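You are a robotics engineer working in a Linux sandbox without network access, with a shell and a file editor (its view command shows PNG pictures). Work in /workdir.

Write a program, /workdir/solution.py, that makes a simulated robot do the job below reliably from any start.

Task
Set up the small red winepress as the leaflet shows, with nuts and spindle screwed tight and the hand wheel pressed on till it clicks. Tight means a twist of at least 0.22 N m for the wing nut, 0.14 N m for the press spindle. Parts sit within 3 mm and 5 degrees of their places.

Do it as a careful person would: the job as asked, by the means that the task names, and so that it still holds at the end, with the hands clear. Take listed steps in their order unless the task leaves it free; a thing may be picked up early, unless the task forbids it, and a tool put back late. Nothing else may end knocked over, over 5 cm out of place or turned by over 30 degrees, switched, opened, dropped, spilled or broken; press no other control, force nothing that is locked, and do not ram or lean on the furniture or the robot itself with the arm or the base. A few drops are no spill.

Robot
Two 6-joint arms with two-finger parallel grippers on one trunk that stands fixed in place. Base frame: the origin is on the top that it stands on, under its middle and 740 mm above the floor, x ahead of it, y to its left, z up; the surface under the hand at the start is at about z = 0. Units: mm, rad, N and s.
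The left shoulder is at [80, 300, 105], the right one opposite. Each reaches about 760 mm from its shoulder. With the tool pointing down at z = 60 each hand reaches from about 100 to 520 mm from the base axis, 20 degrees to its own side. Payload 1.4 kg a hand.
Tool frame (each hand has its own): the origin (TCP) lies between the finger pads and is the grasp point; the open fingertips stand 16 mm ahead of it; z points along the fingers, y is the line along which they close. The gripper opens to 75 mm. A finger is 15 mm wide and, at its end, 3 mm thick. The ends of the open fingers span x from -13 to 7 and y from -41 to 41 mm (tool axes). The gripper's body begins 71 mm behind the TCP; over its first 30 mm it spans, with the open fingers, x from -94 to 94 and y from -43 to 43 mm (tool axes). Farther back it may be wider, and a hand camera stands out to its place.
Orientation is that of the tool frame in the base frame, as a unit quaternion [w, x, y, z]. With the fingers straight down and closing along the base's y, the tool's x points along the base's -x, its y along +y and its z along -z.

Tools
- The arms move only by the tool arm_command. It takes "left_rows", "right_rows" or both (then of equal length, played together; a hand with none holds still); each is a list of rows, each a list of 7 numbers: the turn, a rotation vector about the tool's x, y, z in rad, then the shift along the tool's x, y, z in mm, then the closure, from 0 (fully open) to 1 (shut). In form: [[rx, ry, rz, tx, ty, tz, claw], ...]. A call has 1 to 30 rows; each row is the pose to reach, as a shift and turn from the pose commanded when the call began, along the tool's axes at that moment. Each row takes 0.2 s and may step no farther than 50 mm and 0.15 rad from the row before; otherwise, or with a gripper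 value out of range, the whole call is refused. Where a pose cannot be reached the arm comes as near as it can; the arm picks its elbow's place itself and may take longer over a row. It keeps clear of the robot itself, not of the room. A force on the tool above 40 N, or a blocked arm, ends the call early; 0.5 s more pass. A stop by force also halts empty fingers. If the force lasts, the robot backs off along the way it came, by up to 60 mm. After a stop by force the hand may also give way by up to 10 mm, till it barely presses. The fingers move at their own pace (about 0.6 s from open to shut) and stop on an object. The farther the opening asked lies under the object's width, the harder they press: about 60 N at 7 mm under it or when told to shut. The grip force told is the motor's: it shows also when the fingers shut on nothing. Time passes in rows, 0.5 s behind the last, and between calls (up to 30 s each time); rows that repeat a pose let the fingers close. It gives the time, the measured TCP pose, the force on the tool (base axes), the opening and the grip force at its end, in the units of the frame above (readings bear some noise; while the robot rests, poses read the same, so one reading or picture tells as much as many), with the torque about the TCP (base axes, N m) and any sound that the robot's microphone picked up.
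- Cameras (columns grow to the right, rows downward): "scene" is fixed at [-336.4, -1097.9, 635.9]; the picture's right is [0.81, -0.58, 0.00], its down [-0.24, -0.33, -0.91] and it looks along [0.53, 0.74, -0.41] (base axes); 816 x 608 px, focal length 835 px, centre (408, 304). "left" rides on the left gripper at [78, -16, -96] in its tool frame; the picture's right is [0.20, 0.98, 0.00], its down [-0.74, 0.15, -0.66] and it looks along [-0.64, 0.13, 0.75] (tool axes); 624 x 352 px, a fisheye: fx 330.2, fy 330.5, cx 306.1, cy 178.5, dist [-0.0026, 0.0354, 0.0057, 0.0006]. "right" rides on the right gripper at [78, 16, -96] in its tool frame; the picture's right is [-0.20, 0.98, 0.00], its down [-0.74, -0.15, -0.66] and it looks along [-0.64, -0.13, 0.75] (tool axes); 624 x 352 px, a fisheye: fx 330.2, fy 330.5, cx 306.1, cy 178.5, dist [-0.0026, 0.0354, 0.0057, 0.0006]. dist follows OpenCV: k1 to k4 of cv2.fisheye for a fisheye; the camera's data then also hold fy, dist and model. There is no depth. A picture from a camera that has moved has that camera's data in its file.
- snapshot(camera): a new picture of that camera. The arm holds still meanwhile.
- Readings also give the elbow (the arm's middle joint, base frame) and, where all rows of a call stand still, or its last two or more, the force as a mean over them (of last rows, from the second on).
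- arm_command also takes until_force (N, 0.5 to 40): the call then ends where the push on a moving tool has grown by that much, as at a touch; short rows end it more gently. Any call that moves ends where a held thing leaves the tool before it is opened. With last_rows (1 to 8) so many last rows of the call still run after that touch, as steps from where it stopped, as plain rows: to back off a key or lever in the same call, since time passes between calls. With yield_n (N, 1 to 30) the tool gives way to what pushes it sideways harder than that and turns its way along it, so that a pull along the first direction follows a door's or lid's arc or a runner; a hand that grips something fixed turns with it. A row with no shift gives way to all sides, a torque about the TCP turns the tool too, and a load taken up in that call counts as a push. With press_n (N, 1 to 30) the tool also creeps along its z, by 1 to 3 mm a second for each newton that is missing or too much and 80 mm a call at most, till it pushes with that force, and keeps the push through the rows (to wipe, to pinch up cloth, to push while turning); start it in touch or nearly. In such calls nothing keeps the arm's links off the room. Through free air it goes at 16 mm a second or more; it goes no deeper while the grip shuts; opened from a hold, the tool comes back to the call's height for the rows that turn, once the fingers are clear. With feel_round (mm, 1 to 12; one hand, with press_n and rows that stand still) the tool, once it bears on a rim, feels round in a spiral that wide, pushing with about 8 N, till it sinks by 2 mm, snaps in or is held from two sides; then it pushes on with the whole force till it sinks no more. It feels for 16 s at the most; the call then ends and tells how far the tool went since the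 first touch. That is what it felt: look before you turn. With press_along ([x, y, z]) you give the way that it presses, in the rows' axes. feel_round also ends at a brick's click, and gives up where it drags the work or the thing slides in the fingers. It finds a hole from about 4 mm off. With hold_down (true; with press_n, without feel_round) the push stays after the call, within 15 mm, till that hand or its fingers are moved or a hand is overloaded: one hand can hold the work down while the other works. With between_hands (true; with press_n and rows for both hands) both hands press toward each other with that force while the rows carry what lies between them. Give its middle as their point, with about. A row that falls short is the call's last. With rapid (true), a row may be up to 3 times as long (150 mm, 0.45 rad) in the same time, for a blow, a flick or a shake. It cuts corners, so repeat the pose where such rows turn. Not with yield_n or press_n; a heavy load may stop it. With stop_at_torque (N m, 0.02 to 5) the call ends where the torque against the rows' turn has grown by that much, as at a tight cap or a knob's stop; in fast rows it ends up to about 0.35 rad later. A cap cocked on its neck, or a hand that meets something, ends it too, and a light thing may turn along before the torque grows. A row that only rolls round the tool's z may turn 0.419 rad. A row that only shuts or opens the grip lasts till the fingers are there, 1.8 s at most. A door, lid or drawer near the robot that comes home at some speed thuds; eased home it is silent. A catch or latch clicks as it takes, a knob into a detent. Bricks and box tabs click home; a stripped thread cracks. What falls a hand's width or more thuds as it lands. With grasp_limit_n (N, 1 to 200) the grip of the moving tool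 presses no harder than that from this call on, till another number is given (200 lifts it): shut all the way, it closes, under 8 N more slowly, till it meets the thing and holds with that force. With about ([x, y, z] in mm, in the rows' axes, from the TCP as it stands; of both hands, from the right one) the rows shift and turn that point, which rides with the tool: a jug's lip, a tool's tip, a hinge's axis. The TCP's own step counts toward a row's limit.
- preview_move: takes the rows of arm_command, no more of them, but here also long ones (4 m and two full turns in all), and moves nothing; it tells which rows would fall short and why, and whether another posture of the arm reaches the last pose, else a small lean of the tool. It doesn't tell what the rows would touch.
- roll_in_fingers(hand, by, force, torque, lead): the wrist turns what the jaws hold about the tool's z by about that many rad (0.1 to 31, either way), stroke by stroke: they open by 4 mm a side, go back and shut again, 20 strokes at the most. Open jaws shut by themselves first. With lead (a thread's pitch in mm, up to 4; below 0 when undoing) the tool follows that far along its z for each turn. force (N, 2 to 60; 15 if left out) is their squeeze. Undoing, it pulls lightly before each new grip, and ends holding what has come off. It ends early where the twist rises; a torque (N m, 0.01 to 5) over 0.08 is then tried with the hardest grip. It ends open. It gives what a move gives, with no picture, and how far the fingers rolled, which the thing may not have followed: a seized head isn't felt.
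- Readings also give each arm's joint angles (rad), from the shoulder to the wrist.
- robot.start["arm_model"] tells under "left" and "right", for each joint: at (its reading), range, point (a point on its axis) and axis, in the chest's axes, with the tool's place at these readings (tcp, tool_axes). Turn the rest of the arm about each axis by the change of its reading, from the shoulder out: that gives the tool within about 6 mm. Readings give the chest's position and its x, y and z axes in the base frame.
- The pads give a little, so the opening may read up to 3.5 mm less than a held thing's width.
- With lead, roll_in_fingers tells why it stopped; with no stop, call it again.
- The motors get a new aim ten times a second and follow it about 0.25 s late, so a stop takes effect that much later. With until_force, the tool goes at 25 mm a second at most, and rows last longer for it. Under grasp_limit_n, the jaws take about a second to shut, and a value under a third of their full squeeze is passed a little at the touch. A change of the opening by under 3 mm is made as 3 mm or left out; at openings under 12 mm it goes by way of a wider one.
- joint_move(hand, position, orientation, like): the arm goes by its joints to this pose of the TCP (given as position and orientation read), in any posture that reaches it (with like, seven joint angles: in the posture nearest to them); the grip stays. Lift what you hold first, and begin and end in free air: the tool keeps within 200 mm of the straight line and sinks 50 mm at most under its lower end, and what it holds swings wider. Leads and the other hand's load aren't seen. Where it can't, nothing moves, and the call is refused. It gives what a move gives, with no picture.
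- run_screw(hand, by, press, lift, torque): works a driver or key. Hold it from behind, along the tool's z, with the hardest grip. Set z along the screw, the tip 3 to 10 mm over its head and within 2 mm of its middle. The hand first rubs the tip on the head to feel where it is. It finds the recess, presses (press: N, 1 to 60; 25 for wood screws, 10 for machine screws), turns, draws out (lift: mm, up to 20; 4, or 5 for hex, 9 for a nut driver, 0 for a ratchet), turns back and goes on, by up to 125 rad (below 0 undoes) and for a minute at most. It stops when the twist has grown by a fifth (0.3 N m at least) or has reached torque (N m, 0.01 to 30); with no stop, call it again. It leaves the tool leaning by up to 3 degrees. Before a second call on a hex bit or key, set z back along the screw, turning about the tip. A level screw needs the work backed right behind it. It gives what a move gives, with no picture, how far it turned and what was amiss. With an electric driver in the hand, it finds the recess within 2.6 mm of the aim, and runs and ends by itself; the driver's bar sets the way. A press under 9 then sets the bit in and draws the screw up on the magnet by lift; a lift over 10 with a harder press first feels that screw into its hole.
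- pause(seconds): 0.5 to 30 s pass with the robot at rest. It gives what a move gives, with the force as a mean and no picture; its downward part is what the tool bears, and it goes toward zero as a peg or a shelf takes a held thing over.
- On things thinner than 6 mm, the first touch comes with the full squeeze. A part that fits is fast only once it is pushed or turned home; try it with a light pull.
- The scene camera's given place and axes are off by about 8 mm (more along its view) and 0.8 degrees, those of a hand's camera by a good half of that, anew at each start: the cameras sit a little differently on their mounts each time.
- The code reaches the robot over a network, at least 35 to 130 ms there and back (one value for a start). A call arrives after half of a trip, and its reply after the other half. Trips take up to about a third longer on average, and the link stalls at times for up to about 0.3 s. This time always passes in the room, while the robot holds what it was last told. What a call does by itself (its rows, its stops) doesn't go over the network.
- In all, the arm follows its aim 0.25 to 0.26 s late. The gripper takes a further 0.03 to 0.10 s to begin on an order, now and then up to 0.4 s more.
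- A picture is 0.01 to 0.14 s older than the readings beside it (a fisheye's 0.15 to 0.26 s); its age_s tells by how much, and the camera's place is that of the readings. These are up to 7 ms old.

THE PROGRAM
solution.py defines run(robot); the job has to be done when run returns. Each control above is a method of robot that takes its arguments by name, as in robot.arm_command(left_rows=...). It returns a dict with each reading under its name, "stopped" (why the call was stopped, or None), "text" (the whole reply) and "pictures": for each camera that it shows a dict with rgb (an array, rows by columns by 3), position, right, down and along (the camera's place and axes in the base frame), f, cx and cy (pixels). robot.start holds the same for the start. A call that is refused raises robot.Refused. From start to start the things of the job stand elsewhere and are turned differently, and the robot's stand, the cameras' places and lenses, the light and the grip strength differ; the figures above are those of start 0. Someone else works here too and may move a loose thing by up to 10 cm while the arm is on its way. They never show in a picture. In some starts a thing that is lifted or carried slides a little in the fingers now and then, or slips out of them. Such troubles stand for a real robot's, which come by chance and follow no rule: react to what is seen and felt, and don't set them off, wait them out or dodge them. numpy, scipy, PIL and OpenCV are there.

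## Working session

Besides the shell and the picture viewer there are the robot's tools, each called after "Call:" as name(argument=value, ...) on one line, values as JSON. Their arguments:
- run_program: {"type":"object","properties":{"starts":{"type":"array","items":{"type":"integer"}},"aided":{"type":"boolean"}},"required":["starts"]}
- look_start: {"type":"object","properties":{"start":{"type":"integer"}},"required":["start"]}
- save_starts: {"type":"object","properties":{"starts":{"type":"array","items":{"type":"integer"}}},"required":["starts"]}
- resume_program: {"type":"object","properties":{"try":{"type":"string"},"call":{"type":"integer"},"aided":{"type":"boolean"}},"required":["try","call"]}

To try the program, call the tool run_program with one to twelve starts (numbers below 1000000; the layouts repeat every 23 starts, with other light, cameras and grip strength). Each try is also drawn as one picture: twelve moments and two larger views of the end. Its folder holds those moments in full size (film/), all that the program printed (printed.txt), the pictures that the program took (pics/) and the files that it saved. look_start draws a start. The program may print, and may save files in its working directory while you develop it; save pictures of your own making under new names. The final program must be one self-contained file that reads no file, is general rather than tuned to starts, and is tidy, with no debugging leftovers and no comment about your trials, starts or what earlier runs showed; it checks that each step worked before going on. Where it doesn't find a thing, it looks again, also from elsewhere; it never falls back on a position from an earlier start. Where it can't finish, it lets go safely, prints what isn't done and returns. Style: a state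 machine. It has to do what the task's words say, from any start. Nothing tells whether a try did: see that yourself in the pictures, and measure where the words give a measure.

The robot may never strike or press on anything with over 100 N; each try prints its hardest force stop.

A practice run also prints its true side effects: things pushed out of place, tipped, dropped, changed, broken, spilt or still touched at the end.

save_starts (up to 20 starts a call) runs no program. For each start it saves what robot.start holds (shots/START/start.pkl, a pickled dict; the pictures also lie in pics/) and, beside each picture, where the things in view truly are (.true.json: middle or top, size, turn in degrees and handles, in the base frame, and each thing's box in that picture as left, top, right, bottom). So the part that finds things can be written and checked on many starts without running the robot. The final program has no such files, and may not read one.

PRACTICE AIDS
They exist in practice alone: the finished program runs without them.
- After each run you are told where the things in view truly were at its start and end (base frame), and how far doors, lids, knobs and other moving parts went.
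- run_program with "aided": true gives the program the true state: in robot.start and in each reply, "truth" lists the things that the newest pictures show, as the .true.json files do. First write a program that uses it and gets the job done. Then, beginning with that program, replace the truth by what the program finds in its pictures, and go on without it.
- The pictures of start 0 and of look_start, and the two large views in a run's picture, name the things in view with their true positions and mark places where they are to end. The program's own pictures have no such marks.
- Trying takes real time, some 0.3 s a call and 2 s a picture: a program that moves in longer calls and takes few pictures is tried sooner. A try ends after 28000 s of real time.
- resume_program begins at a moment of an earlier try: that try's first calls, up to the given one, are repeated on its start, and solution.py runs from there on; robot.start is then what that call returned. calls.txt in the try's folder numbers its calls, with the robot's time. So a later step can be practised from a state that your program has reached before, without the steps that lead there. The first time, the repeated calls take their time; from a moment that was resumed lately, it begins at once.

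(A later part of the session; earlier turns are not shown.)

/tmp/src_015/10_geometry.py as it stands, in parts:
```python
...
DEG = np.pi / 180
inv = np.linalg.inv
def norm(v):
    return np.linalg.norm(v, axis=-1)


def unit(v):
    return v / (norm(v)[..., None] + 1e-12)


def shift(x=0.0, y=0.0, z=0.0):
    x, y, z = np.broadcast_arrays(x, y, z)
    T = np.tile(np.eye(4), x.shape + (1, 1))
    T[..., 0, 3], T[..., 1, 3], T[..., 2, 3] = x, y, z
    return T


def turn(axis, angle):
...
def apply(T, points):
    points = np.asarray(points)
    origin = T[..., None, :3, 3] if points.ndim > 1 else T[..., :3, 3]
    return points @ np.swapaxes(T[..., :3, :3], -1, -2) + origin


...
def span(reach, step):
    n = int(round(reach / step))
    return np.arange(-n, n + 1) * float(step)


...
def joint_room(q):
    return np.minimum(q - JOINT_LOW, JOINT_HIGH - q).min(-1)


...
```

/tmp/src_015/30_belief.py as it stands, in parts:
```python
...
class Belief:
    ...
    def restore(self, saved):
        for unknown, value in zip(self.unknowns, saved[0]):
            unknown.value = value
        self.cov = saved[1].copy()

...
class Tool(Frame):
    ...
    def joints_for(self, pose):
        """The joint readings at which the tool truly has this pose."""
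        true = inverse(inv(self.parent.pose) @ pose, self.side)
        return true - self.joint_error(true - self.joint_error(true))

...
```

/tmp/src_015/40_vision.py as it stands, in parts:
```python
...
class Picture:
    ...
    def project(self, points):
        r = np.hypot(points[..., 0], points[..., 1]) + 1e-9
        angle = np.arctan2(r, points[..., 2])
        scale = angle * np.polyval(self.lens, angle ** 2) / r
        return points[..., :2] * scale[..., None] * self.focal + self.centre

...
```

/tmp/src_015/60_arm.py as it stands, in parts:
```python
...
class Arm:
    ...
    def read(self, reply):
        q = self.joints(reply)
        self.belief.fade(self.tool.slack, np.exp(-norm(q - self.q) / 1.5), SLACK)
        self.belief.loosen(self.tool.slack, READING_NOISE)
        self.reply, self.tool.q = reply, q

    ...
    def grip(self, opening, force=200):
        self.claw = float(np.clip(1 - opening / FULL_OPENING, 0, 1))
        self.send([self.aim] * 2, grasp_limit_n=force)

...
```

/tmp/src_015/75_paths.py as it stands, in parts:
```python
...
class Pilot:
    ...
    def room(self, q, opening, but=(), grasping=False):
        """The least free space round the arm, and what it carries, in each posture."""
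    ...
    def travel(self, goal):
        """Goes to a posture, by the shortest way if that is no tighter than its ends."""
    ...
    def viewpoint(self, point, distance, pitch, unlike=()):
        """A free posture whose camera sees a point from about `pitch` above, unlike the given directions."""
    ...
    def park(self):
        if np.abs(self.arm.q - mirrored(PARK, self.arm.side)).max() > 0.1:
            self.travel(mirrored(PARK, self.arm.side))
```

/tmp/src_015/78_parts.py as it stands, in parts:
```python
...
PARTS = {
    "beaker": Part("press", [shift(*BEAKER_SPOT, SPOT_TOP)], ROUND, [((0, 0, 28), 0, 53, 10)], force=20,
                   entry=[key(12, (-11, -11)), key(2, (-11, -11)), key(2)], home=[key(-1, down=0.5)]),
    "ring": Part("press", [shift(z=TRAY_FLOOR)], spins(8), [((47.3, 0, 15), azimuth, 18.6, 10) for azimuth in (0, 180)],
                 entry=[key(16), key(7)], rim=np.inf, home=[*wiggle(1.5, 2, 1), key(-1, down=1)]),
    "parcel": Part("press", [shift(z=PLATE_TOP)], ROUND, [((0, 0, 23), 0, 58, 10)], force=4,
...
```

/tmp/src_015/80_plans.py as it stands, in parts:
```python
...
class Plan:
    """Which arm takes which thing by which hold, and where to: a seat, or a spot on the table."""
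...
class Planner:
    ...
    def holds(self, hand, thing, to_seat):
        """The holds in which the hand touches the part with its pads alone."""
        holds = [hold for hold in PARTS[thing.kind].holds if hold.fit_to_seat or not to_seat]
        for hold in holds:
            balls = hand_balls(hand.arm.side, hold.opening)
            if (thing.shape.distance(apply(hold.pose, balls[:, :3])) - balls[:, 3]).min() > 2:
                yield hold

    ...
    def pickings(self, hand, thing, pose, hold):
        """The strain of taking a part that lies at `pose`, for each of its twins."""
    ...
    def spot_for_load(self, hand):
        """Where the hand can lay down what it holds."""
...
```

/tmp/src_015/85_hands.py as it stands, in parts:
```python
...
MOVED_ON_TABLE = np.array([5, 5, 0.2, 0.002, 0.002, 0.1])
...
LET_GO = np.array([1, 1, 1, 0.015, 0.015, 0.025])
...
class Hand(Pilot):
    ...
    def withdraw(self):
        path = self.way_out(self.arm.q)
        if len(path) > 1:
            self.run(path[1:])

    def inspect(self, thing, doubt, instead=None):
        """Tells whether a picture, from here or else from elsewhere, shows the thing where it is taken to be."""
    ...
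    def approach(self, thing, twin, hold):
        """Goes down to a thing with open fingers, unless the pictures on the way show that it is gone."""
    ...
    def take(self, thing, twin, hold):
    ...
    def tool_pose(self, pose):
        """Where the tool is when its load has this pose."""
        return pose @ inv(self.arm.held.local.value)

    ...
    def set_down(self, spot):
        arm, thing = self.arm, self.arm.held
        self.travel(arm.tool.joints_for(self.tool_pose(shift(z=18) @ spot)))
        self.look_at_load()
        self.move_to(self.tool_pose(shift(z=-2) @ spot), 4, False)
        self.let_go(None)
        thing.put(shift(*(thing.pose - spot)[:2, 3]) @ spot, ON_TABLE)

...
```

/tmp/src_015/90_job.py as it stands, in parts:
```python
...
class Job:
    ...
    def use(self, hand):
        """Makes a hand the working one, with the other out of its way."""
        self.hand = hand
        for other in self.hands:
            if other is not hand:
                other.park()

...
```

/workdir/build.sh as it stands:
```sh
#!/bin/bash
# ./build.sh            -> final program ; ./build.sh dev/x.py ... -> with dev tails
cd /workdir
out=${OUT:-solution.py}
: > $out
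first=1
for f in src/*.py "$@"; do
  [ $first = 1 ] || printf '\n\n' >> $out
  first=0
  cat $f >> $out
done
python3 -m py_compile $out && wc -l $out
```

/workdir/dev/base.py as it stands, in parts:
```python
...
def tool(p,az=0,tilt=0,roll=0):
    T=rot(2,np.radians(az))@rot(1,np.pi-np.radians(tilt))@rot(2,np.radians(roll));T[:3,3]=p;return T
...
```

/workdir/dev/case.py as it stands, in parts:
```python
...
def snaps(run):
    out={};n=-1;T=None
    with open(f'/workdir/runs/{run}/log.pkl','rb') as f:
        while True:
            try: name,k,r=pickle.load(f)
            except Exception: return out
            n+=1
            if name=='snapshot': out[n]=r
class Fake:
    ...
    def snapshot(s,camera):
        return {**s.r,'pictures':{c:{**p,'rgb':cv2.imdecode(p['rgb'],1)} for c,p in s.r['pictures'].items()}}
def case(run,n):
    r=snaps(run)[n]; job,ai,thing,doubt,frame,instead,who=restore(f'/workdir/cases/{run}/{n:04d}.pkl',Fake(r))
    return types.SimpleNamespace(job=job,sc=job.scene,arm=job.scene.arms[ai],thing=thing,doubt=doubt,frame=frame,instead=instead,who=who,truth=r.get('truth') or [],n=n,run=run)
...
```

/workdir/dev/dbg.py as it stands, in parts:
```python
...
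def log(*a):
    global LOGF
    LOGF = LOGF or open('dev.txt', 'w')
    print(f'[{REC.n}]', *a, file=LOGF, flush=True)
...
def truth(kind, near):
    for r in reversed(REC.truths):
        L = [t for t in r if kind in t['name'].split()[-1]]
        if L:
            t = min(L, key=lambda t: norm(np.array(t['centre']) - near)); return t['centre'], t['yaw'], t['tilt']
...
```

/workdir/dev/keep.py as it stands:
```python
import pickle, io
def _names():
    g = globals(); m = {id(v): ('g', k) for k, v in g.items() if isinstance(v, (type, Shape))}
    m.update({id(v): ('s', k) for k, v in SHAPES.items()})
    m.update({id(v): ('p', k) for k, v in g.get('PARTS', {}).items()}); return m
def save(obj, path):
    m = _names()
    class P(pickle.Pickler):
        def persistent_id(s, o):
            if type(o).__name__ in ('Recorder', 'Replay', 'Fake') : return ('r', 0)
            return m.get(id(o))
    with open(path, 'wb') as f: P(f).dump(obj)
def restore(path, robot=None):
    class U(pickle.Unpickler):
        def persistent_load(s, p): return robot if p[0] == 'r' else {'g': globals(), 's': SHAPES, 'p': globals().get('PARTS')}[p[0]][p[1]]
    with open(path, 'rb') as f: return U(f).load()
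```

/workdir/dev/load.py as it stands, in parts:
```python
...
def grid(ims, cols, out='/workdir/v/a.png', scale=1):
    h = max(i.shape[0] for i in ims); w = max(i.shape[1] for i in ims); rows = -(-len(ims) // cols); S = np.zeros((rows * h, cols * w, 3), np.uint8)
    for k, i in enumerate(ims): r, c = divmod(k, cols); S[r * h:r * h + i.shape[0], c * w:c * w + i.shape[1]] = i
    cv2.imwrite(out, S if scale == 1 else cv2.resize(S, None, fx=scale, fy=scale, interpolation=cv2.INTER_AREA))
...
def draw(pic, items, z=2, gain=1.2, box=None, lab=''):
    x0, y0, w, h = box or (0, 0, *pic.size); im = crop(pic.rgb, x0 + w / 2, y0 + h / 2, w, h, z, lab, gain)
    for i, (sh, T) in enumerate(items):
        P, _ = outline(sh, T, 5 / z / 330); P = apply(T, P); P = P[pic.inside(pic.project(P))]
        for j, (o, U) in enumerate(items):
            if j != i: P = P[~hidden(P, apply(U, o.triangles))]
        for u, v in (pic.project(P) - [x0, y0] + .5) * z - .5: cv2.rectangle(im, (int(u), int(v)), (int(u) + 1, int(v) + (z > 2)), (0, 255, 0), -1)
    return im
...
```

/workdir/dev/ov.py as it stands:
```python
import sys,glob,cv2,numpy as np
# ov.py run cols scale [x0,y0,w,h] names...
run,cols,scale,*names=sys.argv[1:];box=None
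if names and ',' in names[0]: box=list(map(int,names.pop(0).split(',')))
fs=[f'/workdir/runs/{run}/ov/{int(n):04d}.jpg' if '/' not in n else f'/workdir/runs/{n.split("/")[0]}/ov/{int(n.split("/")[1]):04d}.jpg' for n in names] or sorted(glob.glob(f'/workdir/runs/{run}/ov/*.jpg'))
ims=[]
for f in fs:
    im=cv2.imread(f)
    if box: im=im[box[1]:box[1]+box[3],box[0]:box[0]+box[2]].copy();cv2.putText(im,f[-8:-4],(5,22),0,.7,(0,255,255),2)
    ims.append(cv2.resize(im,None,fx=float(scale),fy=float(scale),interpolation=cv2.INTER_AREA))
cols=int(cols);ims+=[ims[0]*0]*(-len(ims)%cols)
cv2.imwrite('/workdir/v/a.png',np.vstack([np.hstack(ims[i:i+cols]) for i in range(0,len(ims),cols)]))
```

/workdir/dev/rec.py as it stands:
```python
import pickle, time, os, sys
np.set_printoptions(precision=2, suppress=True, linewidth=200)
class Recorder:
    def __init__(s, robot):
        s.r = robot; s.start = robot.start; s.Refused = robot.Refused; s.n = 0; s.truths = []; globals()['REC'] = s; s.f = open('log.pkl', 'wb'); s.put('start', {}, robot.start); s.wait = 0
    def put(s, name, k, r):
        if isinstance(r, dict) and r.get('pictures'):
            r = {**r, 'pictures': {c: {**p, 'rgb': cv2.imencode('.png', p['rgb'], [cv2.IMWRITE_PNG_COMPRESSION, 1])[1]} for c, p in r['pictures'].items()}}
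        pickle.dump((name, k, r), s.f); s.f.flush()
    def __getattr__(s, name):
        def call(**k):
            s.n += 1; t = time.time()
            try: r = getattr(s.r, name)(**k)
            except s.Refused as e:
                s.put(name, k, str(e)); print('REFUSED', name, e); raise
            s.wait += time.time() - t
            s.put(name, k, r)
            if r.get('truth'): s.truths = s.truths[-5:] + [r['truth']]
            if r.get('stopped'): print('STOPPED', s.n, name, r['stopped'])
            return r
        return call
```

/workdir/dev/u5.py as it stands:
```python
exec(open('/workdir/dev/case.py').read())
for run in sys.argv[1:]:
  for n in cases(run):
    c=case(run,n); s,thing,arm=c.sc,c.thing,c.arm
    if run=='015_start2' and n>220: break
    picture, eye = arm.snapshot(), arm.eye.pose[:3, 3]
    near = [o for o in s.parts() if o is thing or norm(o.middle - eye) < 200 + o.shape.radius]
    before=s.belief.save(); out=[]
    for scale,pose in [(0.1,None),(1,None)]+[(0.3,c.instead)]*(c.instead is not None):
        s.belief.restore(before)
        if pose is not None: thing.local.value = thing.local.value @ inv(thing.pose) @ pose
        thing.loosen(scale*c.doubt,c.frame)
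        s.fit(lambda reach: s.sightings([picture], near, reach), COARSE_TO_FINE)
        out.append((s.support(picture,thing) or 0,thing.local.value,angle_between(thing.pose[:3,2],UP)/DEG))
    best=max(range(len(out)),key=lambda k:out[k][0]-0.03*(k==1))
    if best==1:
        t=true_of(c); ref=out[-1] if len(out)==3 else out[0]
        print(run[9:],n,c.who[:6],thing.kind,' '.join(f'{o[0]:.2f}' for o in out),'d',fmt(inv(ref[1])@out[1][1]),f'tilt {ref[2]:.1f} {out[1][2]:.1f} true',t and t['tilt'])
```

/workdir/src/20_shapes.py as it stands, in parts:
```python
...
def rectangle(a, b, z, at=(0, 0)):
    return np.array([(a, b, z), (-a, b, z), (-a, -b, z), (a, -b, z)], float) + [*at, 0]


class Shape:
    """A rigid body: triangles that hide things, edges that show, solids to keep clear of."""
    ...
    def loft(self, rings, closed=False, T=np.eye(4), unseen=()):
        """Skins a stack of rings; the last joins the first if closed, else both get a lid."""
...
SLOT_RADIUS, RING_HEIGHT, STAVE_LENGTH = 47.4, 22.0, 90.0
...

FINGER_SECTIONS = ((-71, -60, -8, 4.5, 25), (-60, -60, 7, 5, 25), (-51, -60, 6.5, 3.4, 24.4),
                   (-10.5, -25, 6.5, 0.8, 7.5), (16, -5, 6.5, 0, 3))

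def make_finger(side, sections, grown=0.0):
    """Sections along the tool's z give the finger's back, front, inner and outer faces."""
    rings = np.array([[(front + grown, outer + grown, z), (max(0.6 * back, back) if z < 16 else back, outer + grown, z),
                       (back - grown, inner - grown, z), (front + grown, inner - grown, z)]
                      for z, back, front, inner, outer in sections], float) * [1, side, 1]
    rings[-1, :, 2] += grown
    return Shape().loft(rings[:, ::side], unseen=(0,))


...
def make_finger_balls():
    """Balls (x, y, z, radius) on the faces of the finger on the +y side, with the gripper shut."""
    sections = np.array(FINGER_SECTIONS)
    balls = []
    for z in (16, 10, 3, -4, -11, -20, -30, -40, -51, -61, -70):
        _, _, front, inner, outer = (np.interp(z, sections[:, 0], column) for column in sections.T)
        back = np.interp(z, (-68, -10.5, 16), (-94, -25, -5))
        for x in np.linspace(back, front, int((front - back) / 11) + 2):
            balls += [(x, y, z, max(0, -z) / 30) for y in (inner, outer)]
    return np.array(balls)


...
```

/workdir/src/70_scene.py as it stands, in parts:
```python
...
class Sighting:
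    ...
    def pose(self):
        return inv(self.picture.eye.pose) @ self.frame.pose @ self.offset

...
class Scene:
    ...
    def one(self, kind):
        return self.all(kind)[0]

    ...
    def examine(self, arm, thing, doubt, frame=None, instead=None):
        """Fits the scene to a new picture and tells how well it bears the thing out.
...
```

```bash
cd /workdir && export OMP_NUM_THREADS=1 OPENBLAS_NUM_THREADS=1 && python3 - <<'E'
def sub(f,a,b,n=1):
    s=open(f).read(); assert s.count(a)>=1,(f,a); open(f,'w').write(s.replace(a,b,n))
sub('src/20_shapes.py','''FINGER_SECTIONS = ((-71, -60, -8, 4.5, 25), (-60, -60, 7, 5, 25), (-51, -60, 6.5, 3.4, 24.4),
                   (-10.5, -25, 6.5, 0.8, 7.5), (16, -5, 6.5, 0, 3))''','''FINGER_SECTIONS = ((-71, -65, -8, 4.5, 25), (-60, -65, 7, 5, 25), (-51, -64.8, 6.5, 3.35, 24.4),
                   (-10.5, -28.8, 6.5, 0.8, 7.6), (16, -5.1, 6.5, -0.1, 2.9))''')
sub('src/20_shapes.py','(-94, -25, -5))','(-94, -28.8, -5))')
sub('src/20_shapes.py','(max(0.6 * back, back) if z < 16 else back, outer + grown, z)','(0.6 * back if z < 16 else back, outer + grown, z)')
E
python3 dev/u5.py 015_start21 015_start0 2>&1 | grep -v "approa" | cut -c1-120 | head -50
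```

```text
21 346 look_a stave 0.69 0.73 d (1.0 -0.2 -0.8 | 0.0 -0.9 -1.2) tilt 0.3 0.7 true 0
21 350 look_a stave 0.64 0.69 d (-2.2 0.5 -0.1 | 0.6 4.6 -0.3) tilt 9.1 13.2 true 10
21 358 look_a stave 0.67 0.71 d (-0.7 0.3 -0.1 | 0.2 0.7 -0.3) tilt 9.7 10.3 true 11
21 366 look_a stave 0.66 0.70 d (-0.8 0.3 -0.2 | 0.2 0.9 -0.4) tilt 9.3 10.0 true 11
21 468 look_a stave 0.72 0.77 d (0.4 2.8 -1.8 | 3.5 -0.6 -0.2) tilt 8.0 10.8 true 9
21 470 look_a stave 0.72 0.76 d (0.6 4.4 -1.3 | 3.9 -0.6 -0.3) tilt 8.2 11.1 true 9
21 478 look_a stave 0.74 0.78 d (0.9 5.1 -1.3 | 4.1 -0.8 -0.5) tilt 8.2 11.4 true 9
21 486 look_a stave 0.72 0.76 d (0.8 4.8 -1.0 | 3.7 -0.7 -0.5) tilt 8.4 11.3 true 9
21 514 look_a stave 0.81 0.87 d (-0.2 2.2 -1.0 | 3.5 0.4 0.1) tilt 0.8 2.7 true 0
21 558 look_a stave 0.68 0.73 d (0.4 2.7 0.4 | 1.0 -0.2 -0.3) tilt 8.3 7.8 true 8
21 560 look_a stave 0.68 0.74 d (0.4 2.7 0.3 | 1.1 -0.2 -0.4) tilt 7.7 7.1 true 7
21 569 look_a stave 0.69 0.75 d (0.3 1.2 0.4 | 0.3 -0.2 -0.2) tilt 7.1 6.9 true 6
21 589 look_a stave 0.56 0.61 d (-0.3 1.3 0.7 | -0.5 0.1 0.6) tilt 8.6 8.2 true 9
21 612 look_a stave 0.61 0.64 d (-1.2 -0.0 2.8 | -0.0 0.3 -1.4) tilt 0.3 0.5 true 0
21 614 look_a stave 0.55 0.69 d (-0.4 0.2 -3.2 | 0.2 0.3 -0.2) tilt 7.7 7.6 true 9
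21 616 look_a stave 0.69 0.73 d (-0.4 0.1 -2.2 | 0.2 1.1 0.2) tilt 7.8 6.9 true 9
21 625 look_a stave 0.51 0.71 d (-6.3 0.5 0.5 | 0.5 5.5 -0.1) tilt 5.2 4.8 true 4
21 673 look_a plunger 0.69 0.73 d (0.2 1.5 0.9 | -0.1 -0.0 -0.2) tilt 0.3 0.4 true 1
21 723 look_a nut 0.61 0.64 d (-0.2 0.1 0.0 | -0.3 0.5 0.7) tilt 90.1 89.8 true 90
21 726 look_a nut 0.58 0.62 d (-0.1 0.1 0.1 | -1.5 -0.1 0.4) tilt 0.6 1.1 true 1
21 747 look_a nut 0.69 0.73 d (-0.1 -0.6 -0.2 | -1.3 -0.2 1.2) tilt 2.0 0.8 true 0
21 749 look_a nut 0.45 0.73 d (-1.3 -6.6 -2.5 | -13.9 3.0 0.7) tilt 0.7 14.8 true 15
21 770 inspec nut 0.70 0.75 d (0.2 0.3 0.4 | -0.3 -0.1 -0.0) tilt 0.6 0.9 true 0
21 924 inspec nut 0.56 0.60 d (0.2 -0.2 0.1 | 0.3 -0.1 0.1) tilt 0.6 0.3 true 0
21 935 look_a nut 0.74 0.78 d (0.0 0.6 -0.5 | 0.6 -0.1 0.1) tilt 90.5 91.1 true 90
21 943 inspec nut 0.13 0.21 d (0.6 -0.0 1.6 | -0.0 -9.6 0.0) tilt 90.0 90.0 true 90
21 948 inspec nut 0.21 0.57 d (-4.4 0.0 0.2 | 0.0 12.9 0.0) tilt 90.0 90.0 true 90
21 962 look_a nut 0.47 0.51 d (0.2 -0.2 0.1 | -0.5 -1.2 1.2) tilt 89.9 89.4 true 91
0 58 look_a beaker 0.44 0.57 d (-1.3 -0.5 -2.1 | 1.4 0.8 1.2) tilt 1.2 0.5 true 1
0 63 look_a beaker 0.58 0.61 d (0.7 1.8 0.9 | 0.7 -0.5 0.5) tilt 0.6 1.3 true 1
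0 129 look_a parcel 0.38 0.43 d (0.2 -0.6 -0.6 | -1.0 -1.2 -1.7) tilt 0.3 1.9 true 1
0 147 look_a stave 0.70 0.78 d (2.3 -0.0 -2.2 | 0.0 -1.4 -0.3) tilt 0.9 0.9 true 1
0 149 look_a stave 0.69 0.79 d (-2.3 0.3 -0.9 | 0.5 3.6 -0.3) tilt 6.8 5.0 true 6
0 151 look_a stave 0.66 0.78 d (-3.6 0.2 -1.3 | 0.4 4.9 -0.6) tilt 7.8 4.9 true 7
0 170 look_a stave 0.64 0.71 d (-4.2 0.3 4.0 | 0.2 3.2 -0.7) tilt 2.2 1.0 true 0
0 232 inspec stave 0.68 0.76 0.70 d (-0.1 3.2 1.7 | 0.7 0.0 0.5) tilt 0.4 0.4 true 0
```

```bash
cd /workdir && export OMP_NUM_THREADS=1 OPENBLAS_NUM_THREADS=1 && cat > dev/e20.py <<'E'
def pick(job, thing, pitch=None):
    pl = job.planner; best = None
    for hand in job.hands:
        for hold in pl.holds(hand, thing, False):
            if hold.width != PARTS[thing.kind].holds[0].width: continue
            c = pl.pickings(hand, thing, thing.pose, hold) + (0 if pitch is None else abs(hold.pitch / DEG - pitch) / 10)
            if best is None or c.min() < best.cost: best = Plan(c.min(), hand, thing, PARTS[thing.kind].twins[c.argmin()], hold)
    job.use(best.hand)
    ok = best.hand.approach(thing, best.twin, best.hold); log('approach', ok, best.hold.pitch / DEG)
    best.hand.take(thing, best.twin, best.hold); return best.hand
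def peek(job, hand, point):
    th = hand.arm.held; other = [h for h in job.hands if h is not hand][0]
    R = th.pose.copy(); R[:3, 3] = 0
    c = np.array([shift(x, y * hand.arm.side, 270) @ turn(2, a) @ R @ shift(*-np.array(point, float)) for x in (300, 350) for y in (40, 100) for a in span(180, 20) * DEG])
    q = hand.arm.tool.joints_for(hand.tool_pose(c)); ok = joint_room(q) > 0.1
    ok[ok] = hand.room(q[ok], hand.arm.opening) > 20
    k = np.argmin(norm(q - hand.arm.q) + 100 * ~ok); hand.travel(q[k]); P = apply(th.pose, point); seen = []
    other.arm.grip(75)
    for pitch in (-5, -5):
        v = other.viewpoint(P, 165, pitch, seen)
        if v is None: log('no view'); continue
        other.travel(v); seen.append(unit(P - other.arm.eye.pose[:3, 3])); log('PEEK', th.kind, seen[-1])
        job.scene.examine(other.arm, th, LET_GO * 3); save((job.scene, other.arm.hand), f'ck/peek{REC.n + 0:04d}.pkl')
    other.park()
def dev_run(job, state):
    sc = job.scene; os.makedirs('ck', exist_ok=True)
    for kind, point in (('stave', (0, 0, 5)), ('spindle', (0, 0, 30)), ('wheel', (0, 0, 0)), ('hoop', (0, 0, 0)), ('yoke', (0, 0, 0)), ('nut', (0, 0, 5))):
        try:
            th = sc.one(kind); home = th.pose
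            hand = pick(job, th); twin = inv(home) @ th.pose; peek(job, hand, point)
            hand.set_down(job.planner.spot_for_load(hand)); hand.withdraw(); hand.inspect(th, MOVED_ON_TABLE); log('TRUE', truth(kind, th.middle))
        except Trouble as t: log('TROUBLE', t); print(t)
E
cat > dev/cfg.json <<'E'
{"patience": 4, "resume": {"21": "015_start21/ck/0114.pkl"}}
E
ls runs/015_start21/ck | tr '\n' ' '; ./build.sh dev/rec.py dev/keep.py dev/dbg.py dev/job.py dev/e20.py
```

```text
0046.pkl 0068.pkl 0091.pkl 0114.pkl 0139.pkl 0336.pkl 0405.pkl 0438.pkl 0455.pkl 0503.pkl 0527.pkl 0545.pkl 0576.pkl 0600.pkl 0634.pkl 0657.pkl 0687.pkl 0710.pkl 0737.pkl 0770.pkl 0924.pkl 0948.pkl 2559 solution.py
```

Call:
resume_program(try="015_start21", call=114, aided=true)

```text
start 21: the program ran to its end; ended at 584 s after 156 calls; force stops 0; side effects: none; picture: runs/016_start21/film.png
truly, at the start (base frame, mm): juice beaker middle [498.0, -231.0, 20.0], turned 143.0 degrees; stave ring middle [136.0, -51.0, 11.0], turned 178.0 degrees; oak stave middle [255.0, 282.0, 51.0], turned -92.0 degrees; oak stave middle [253.0, 239.0, 51.0], turned -92.0 degrees; oak stave middle [252.0, 197.0, 51.0], turned -92.0 degrees; oak stave middle [250.0, 154.0, 51.0], turned -92.0 degrees; oak stave middle [313.0, 280.0, 51.0], turned -92.0 degrees; oak stave middle [311.0, 237.0, 51.0], turned -92.0 degrees; oak stave middle [310.0, 194.0, 51.0], turned -92.0 degrees; oak stave middle [308.0, 151.0, 51.0], turned -92.0 degrees; basket hoop middle [555.0, 162.0, 9.0], turned -123.0 degrees; pomace parcel middle [174.0, -362.0, 18.0], turned -114.0 degrees; oak plunger middle [369.0, -359.0, 33.0], turned -126.0 degrees; press yoke middle [412.0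, 12.0, 7.0], turned -170.0 degrees; wing nut middle [468.0, -562.0, 9.0], turned -7.0 degrees; wing nut middle [209.0, -458.0, 9.0], turned -30.0 degrees
truly, at the end (base frame, mm): juice beaker middle [263.0, -249.0, 27.0], turned 135.0 degrees; stave ring middle [353.0, -160.0, 67.0], turned 135.0 degrees; oak stave middle [255.0, 282.0, 51.0], turned -92.0 degrees; oak stave middle [253.0, 239.0, 51.0], turned -92.0 degrees; oak stave middle [252.0, 196.0, 51.0], turned -92.0 degrees; oak stave middle [250.0, 154.0, 51.0], turned -92.0 degrees; oak stave middle [313.0, 280.0, 51.0], turned -92.0 degrees; oak stave middle [311.0, 237.0, 51.0], turned -92.0 degrees; oak stave middle [310.0, 194.0, 51.0], turned -92.0 degrees; oak stave middle [193.0, 46.0, 45.0], turned -137.0 degrees; basket hoop middle [432.0, 317.0, 9.0], turned -137.0 degrees; pomace parcel middle [353.0, -160.0, 79.0], turned 2.0 degrees; oak plunger middle [369.0, -359.0, 33.0], turned -126.0 degrees; press yoke middle [456.0, 65.0, 7.0], turned 93.0 degrees; wing nut middle [468.0, -562.0, 9.0], turned -7.0 degrees; wing nut middle [267.0, -464.0, 8.0], turned 123.0 degrees
```

```bash
cd /workdir && export OMP_NUM_THREADS=1 OPENBLAS_NUM_THREADS=1 && cut -c1-130 runs/016_start21/dev.txt | grep -E "PEEK|TRUE|TROUBLE|took|no view|approach"; cat > dev/w6.py <<'E'
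exec(open('/workdir/dev/case.py').read())
run='016_start21'; S=snaps(run); fs=sorted(glob.glob(f'/workdir/runs/{run}/ck/peek*')); ims=[]
for f,n in zip(fs,[int(f[-8:-4]) for f in fs]):
    sc,h=restore(f,Fake(S[n-114])); arm=[a for a in sc.arms if a.hand==h][0]; th=[a.held for a in sc.arms if a.held][0]
    if th.kind not in sys.argv[1:]: continue
    p=arm.snapshot(); c={'stave':(0,0,25),'spindle':(0,0,40)}.get(th.kind,th.shape.middle); u,v=p.project(apply(inv(p.eye.pose)@th.pose,np.array(c,float)))
    w={'nut':90,'hoop':260,'yoke':260}.get(th.kind,180)
    ims+=[draw(p,it,450/w,gain=1.5,box=(u-w/2,v-w/2,w,w),lab=n) for it in ([],[(th.shape,inv(p.eye.pose)@th.pose)])]
grid(ims,4)
E
python3 dev/w6.py stave spindle nut
```

```text
[120] approach True 10.0
[125]   took left open 10.9 w 12 pitch 10 grip 55.2
[128] PEEK stave [0.17 0.98 0.1 ]
[130] PEEK stave [0.94 0.34 0.08]
[139] TRUE ([193.0, 46.0, 45.0], -137.0, 0)
[145] approach True 115.0
[150]   took right open 28.9 w 28 pitch 115 grip 55.4
[153] PEEK spindle [ 0.18 -0.98  0.08]
[155] PEEK spindle [ 0.89 -0.32  0.32]
[164] TRUE None
[170] approach True 0.0
[175]   took right open 56.2 w 57.4 pitch 0 grip 55.2
[178] PEEK wheel [ 0.5  -0.86  0.08]
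[180] PEEK wheel [-0.17 -0.98  0.09]
[191] TRUE None
[197] approach True 14.999999999999998
[204]   took left open 14.4 w 15 pitch 15 grip 55.4
[208] PEEK hoop [-0.17  0.97 -0.16]
[211] PEEK hoop [0.94 0.34 0.09]
[220] TRUE ([432.0, 317.0, 9.0], -137.0, 0)
[225] approach True 5.0
[230]   took left open 27.7 w 27.8 pitch 5 grip 54.9
[233] PEEK yoke [0.77 0.64 0.08]
[235] PEEK yoke [-0.18  0.98  0.08]
[245] TRUE ([456.0, 65.0, 7.0], 93.0, 0)
[251] approach True 90.0
[256]   took right open 37.1 w 36.8 pitch 90 grip 55.0
[259] PEEK nut [ 0.51 -0.86  0.1 ]
[261] PEEK nut [0.94 0.34 0.06]
[270] TRUE ([267.0, -464.0, 8.0], 123.0, 90)
```

View /workdir/v/a.png

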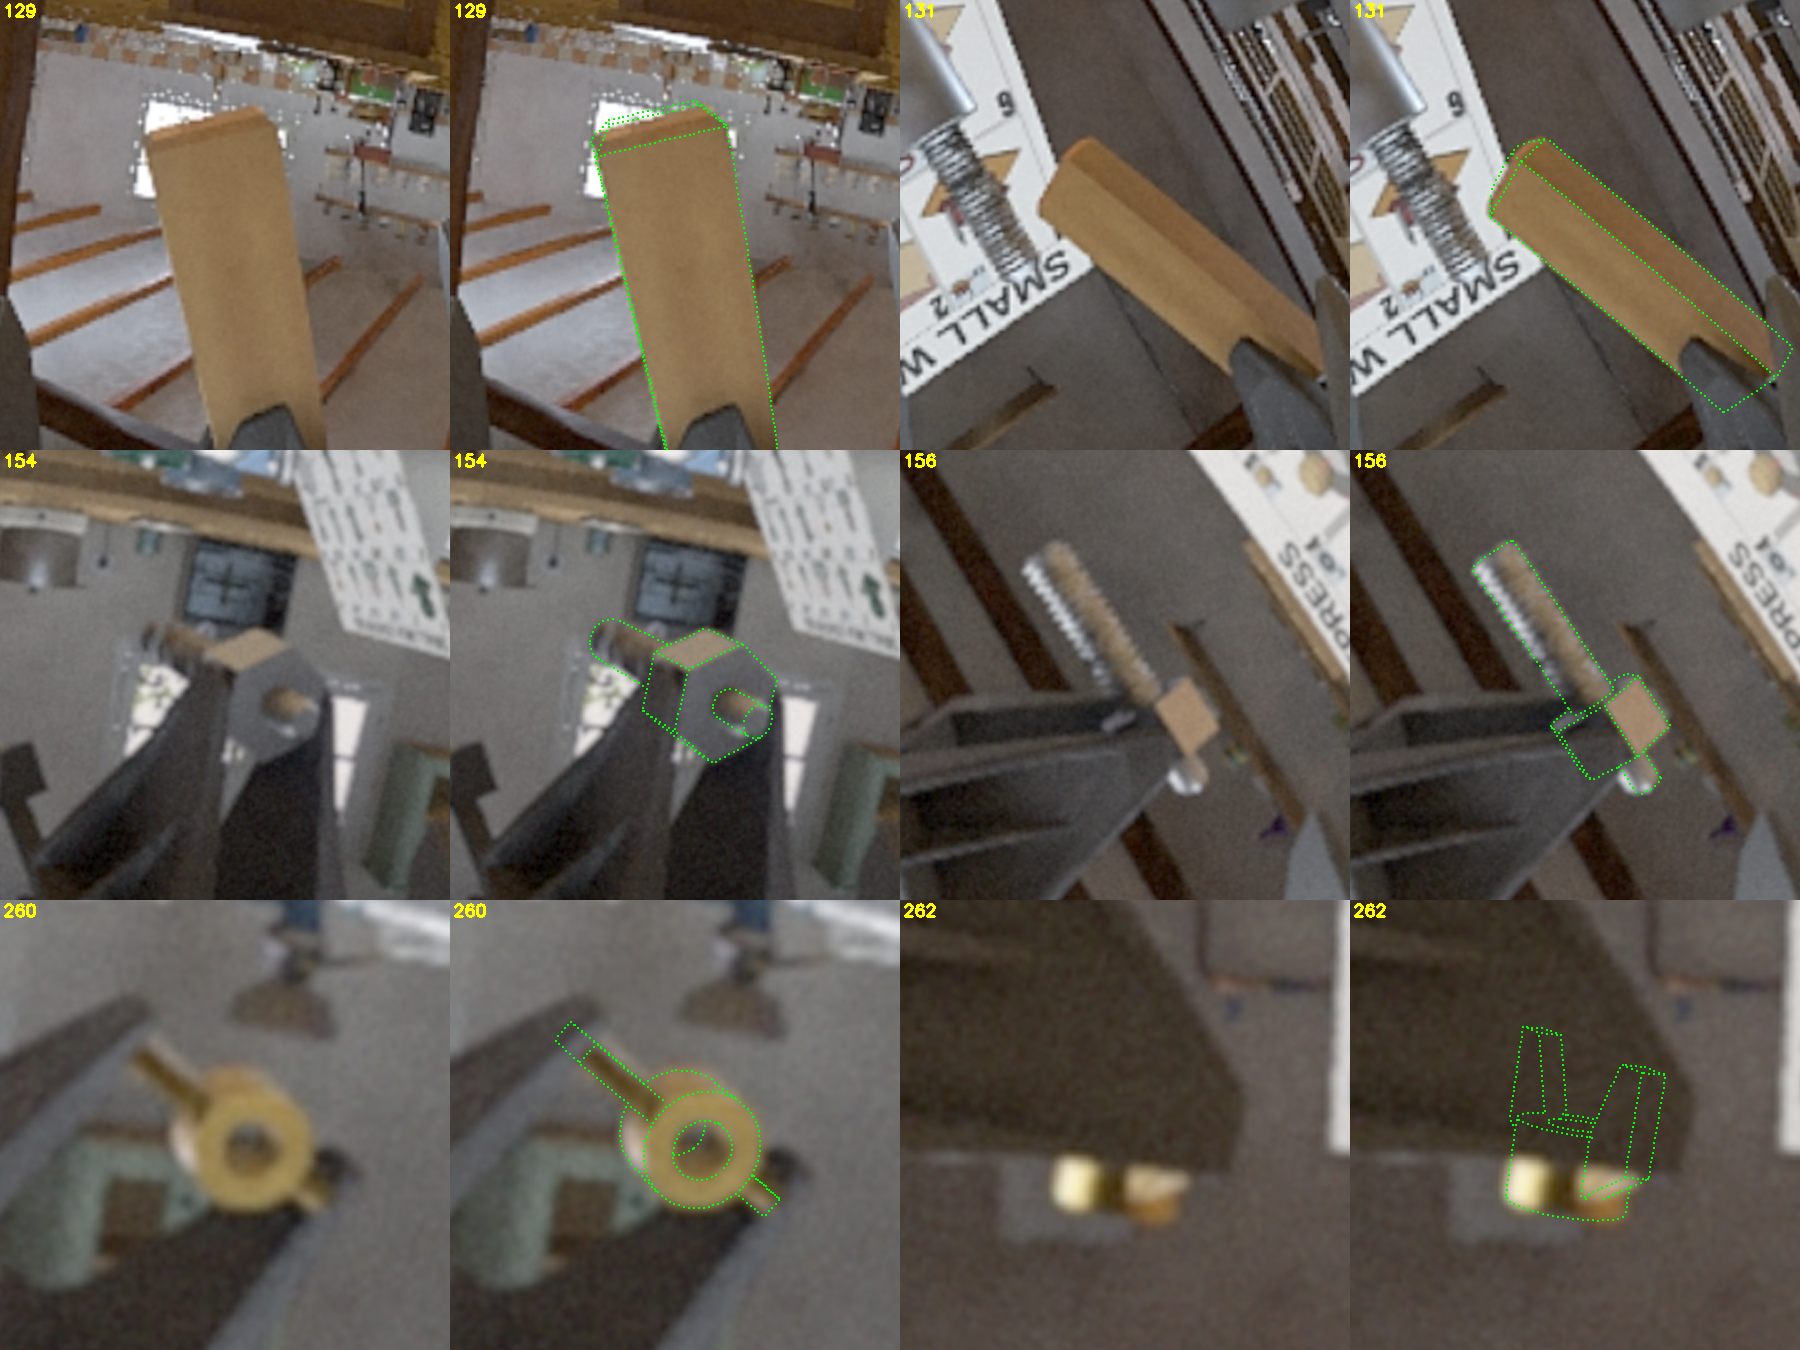

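```bash
cd /workdir && export OMP_NUM_THREADS=1 OPENBLAS_NUM_THREADS=1 && cat > dev/w7.py <<'E'
exec(open('/workdir/dev/case.py').read())
run='016_start21'; S=snaps(run); ims=[]
sh=Shape().loft([rectangle(4, 11, 0), rectangle(6, 13, 3), rectangle(6, 13, STAVE_LENGTH)])
for n in (129,131,179,209,236):
    sc,h=restore(f'/workdir/runs/{run}/ck/peek{n:04d}.pkl',Fake(S[n-114])); arm=[a for a in sc.arms if a.hand==h][0]; th=[a.held for a in sc.arms if a.held][0]
    p=arm.snapshot(); c={'stave':(0,0,3)}.get(th.kind,th.shape.middle); T=inv(p.eye.pose)@th.pose; u,v=p.project(apply(T,np.array(c,float)))
    w={'stave':64,'hoop':260,'yoke':300,'wheel':140}[th.kind]; print(n,330/norm(apply(T,np.array(c,float)))*400/w,'px/mm')
    ims+=[draw(p,it,400/w,gain=1.7,box=(u-w/2,v-w/2,w,w),lab=n) for it in ([],[(sh if th.kind=='stave' else th.shape,T)])]
grid(ims,4)
E
python3 dev/w7.py
```

```text
129 12.447827487740264 px/mm
131 9.136807123622152 px/mm
179 4.122183831262072 px/mm
209 3.021923371790858 px/mm
236 1.8872047028905683 px/mm
```

View /workdir/v/a.png

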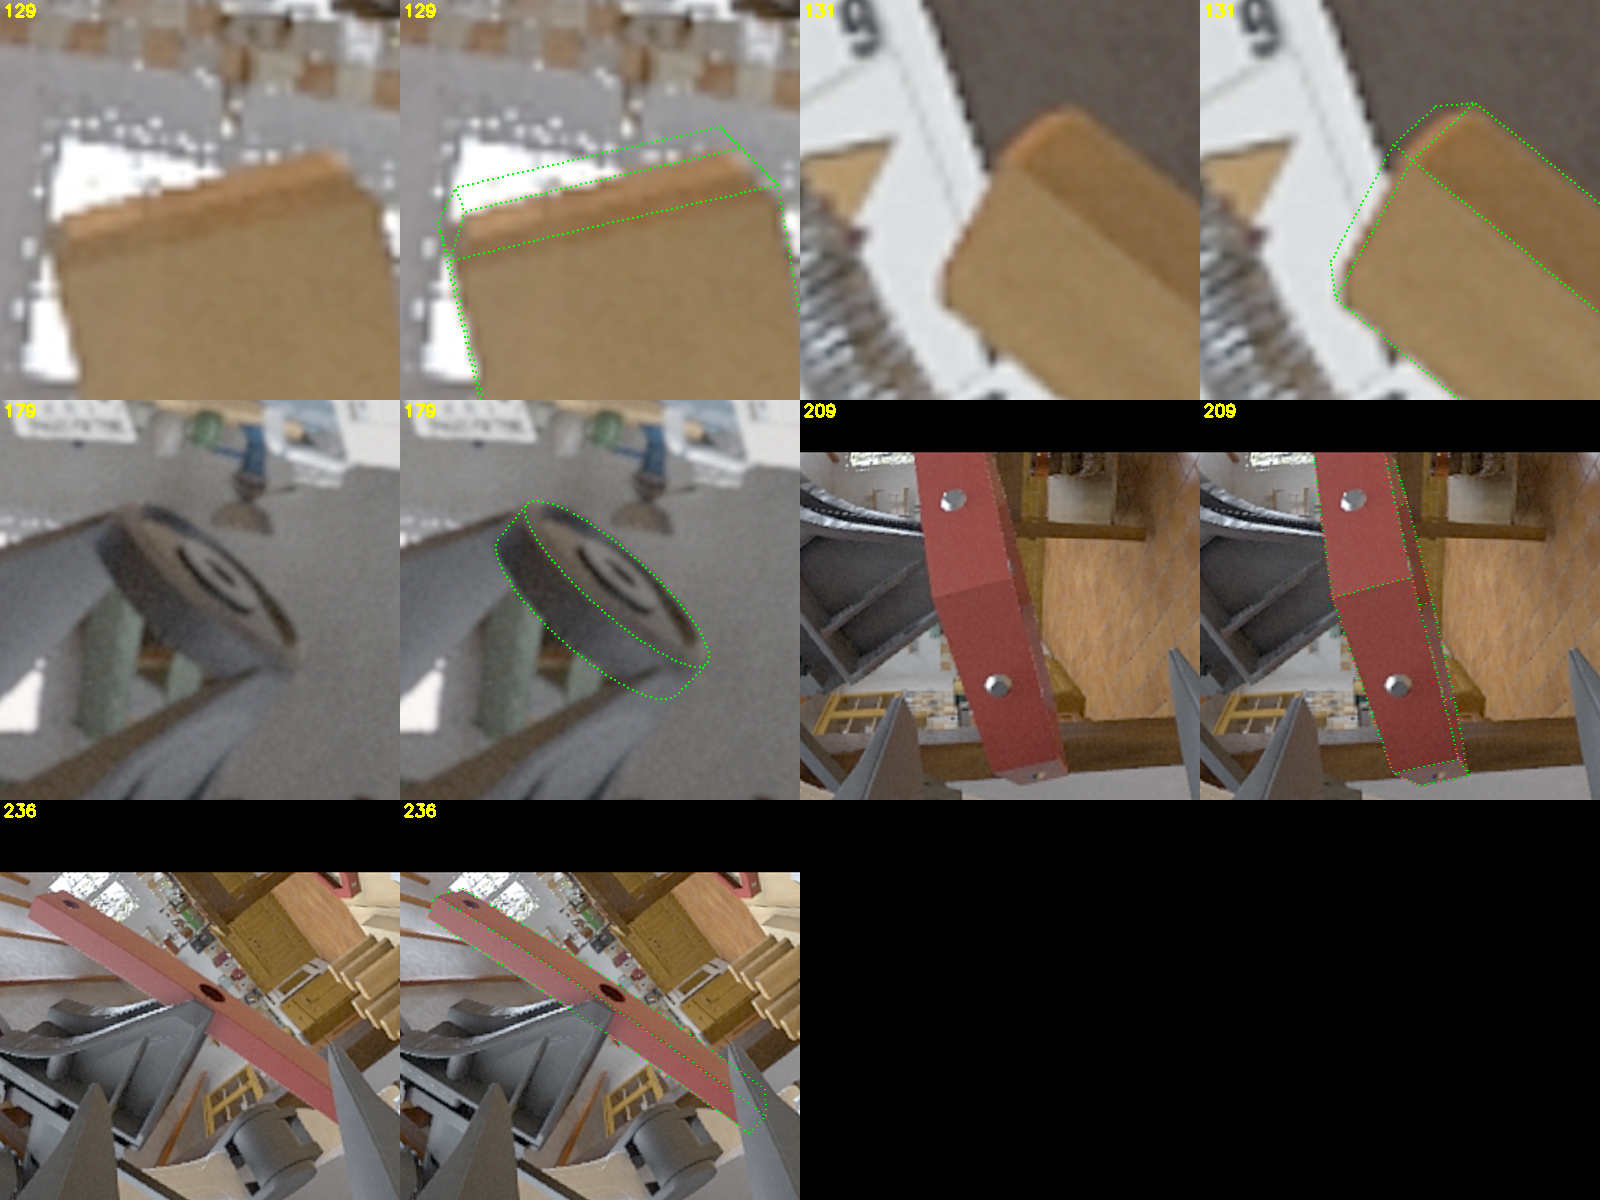

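```bash
cd /workdir && export OMP_NUM_THREADS=1 OPENBLAS_NUM_THREADS=1 && grep -E "examine (nut|spindle|wheel)" runs/016_start21/dev.txt | cut -c1-110; ls runs/016_start21/ov | tr '\n' ' '; python3 - <<'E'
exec(open('/workdir/dev/case.py').read())
S=snaps('016_start21')
for n in (251,270):
    print([t for t in S[n-114]['truth'] if 'nut' in t['name']])
E
python3 dev/ov.py 016_start21 3 1 400,130,520,400 145 158 164 251 266 270
```

```text
[143]  examine spindle sup 1.17 moved (-2.7 -0.1 0.6 | 0.0 -0.2 -0.0) tool (2.1 -0.1 1.4 | -0.1 0.2 0.1)
[145]  examine spindle sup 1.04 moved (1.9 0.0 -0.6 | 0.1 -0.0 0.0) tool (0.1 -0.2 -0.8 | 0.0 -0.1 -0.0)
[150]  examine spindle sup 1.13 moved (0.2 -0.0 -0.7 | 0.3 -0.3 0.1) tool (0.0 0.4 0.8 | -0.1 0.0 -0.0)
[154]  examine spindle sup 0.84 moved (-0.3 -0.2 -0.0 | -0.3 0.4 0.2) tool (1.8 1.1 -0.1 | -0.2 0.3 -0.2)
[156]  examine spindle sup 1.11 moved (2.5 -1.7 -2.0 | -0.9 -2.1 3.5) tool (2.7 -0.0 -0.4 | 0.1 0.4 -0.1)
[159]  examine spindle sup 1.28 moved (-1.8 2.5 1.3 | 1.4 1.5 -2.9) tool (-0.7 1.1 -2.2 | -0.1 -0.1 0.0)
[164]  examine spindle sup 1.31 moved (0.9 -0.3 2.1 | -0.0 0.5 0.1) tool (0.3 1.5 0.5 | -0.2 -0.0 -0.1)
[168]  examine wheel sup 0.67 moved (-0.7 0.4 0.1 | 0.1 -0.0 0.8) tool (-2.5 0.4 -0.6 | -0.1 0.1 -0.1)
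[170]  examine wheel sup 0.65 moved (0.0 0.0 0.2 | 0.1 -0.1 0.5) tool (0.6 -0.5 -0.6 | 0.1 0.3 -0.0)
[175]  examine wheel sup 0.67 moved (-0.4 -0.1 1.9 | -1.3 0.1 -0.0) tool (1.8 -0.6 0.7 | 0.1 0.2 0.1)
[179]  examine wheel sup 0.67 moved (0.0 0.2 0.3 | -0.0 0.2 0.1) tool (1.6 -0.2 0.1 | 0.1 0.2 -0.3)
[181]  examine wheel sup 0.71 moved (0.0 0.1 0.1 | 0.4 -0.4 -0.3) tool (1.2 -1.0 -0.0 | 0.1 0.2 -0.3)
[184]  examine wheel sup 0.71 moved (-0.0 -0.2 -0.2 | -0.3 0.1 -0.1) tool (0.3 1.3 -0.1 | -0.2 -0.3 0.2)
[189]  examine wheel sup 0.56 moved (-0.1 -0.9 0.0 | -0.0 0.0 -0.7) tool (-0.8 0.0 -0.0 | 0.1 -0.1 -0.2)
[191]  examine wheel sup 0.70 moved (-1.2 1.4 0.0 | 0.0 0.0 -0.2) tool (0.9 2.1 -0.5 | -0.4 0.0 -0.1)
[249]  examine nut sup 0.91 moved (-0.4 0.0 0.4 | 0.0 -0.1 -0.0) tool (0.6 1.0 0.4 | -0.2 0.1 -0.1)
[251]  examine nut sup 1.00 moved (-0.0 0.0 0.0 | 0.0 0.0 0.0) tool (-0.2 -0.1 0.1 | 0.0 -0.1 0.0)
[256]  examine nut sup 1.02 moved (-0.0 0.8 -0.1 | 0.9 -0.6 0.4) tool (-0.0 -0.0 0.0 | 0.0 0.0 0.0)
[260]  examine nut sup 0.77 moved (0.1 0.5 -1.9 | -5.0 -1.0 2.8) tool (0.6 0.1 0.3 | 0.0 0.1 -0.1)
[262]  examine nut sup 0.22 moved (0.0 -1.1 3.2 | 0.6 -0.6 -0.2) tool (1.5 1.4 -1.3 | -0.0 0.3 0.1)
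[265]  examine nut sup 1.05 moved (-0.2 0.6 -1.3 | 4.5 1.9 -1.7) tool (-1.3 0.8 0.1 | -0.1 -0.1 -0.3)
[270]  examine nut sup 0.67 moved (1.7 0.0 0.1 | -0.0 0.4 -0.0) tool (0.5 -1.2 -0.0 | 0.2 0.2 0.1)
0118.jpg 0120.jpg 0125.jpg 0129.jpg 0131.jpg 0134.jpg 0139.jpg 0143.jpg 0145.jpg 0150.jpg 0154.jpg 0156.jpg 0159.jpg 0164.jpg 0168.jpg 0170.jpg 0175.jpg 0179.jpg 0181.jpg 0184.jpg 0189.jpg 0191.jpg 0195.jpg 0197.jpg 0204.jpg 0209.jpg 0212.jpg 0215.jpg 0220.jpg 0223.jpg 0225.jpg 0230.jpg 0234.jpg 0236.jpg 0240.jpg 0245.jpg 0249.jpg 0251.jpg 0256.jpg 0260.jpg 0262.jpg 0265.jpg 0270.jpg [{'name': 'wing nut', 'centre': [468.0, -562.0, 9.0], 'size': [38.0, 17.0, 22.0], 'yaw': -7.0, 'tilt': 90, 'foot_top_z': [0.0, 17.0]}, {'name': 'wing nut', 'centre': [209.0, -458.0, 9.0], 'size': [38.0, 17.0, 22.0], 'yaw': -30.0, 'tilt': 90, 'foot_top_z': [0.0, 17.0]}]
[{'name': 'wing nut', 'centre': [468.0, -562.0, 9.0], 'size': [38.0, 17.0, 22.0], 'yaw': -7.0, 'tilt': 90, 'foot_top_z': [0.0, 17.0]}, {'name': 'wing nut', 'centre': [267.0, -464.0, 8.0], 'size': [38.0, 17.0, 22.0], 'yaw': 123.0, 'tilt': 90, 'foot_top_z': [-6.0, 22.0]}][ WARN:0@0.014] global loadsave.cpp:275 findDecoder imread_('/workdir/runs/016_start21/ov/0158.jpg'): can't open/read file: check file path/integrity
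Traceback (most recent call last):
  File "/workdir/dev/ov.py", line 9, in <module>
    if box: im=im[box[1]:box[1]+box[3],box[0]:box[0]+box[2]].copy();cv2.putText(im,f[-8:-4],(5,22),0,.7,(0,255,255),2)
               ~~^^^^^^^^^^^^^^^^^^^^^^^^^^^^^^^^^^^^^^^^^^^
TypeError: 'NoneType' object is not subscriptable
```

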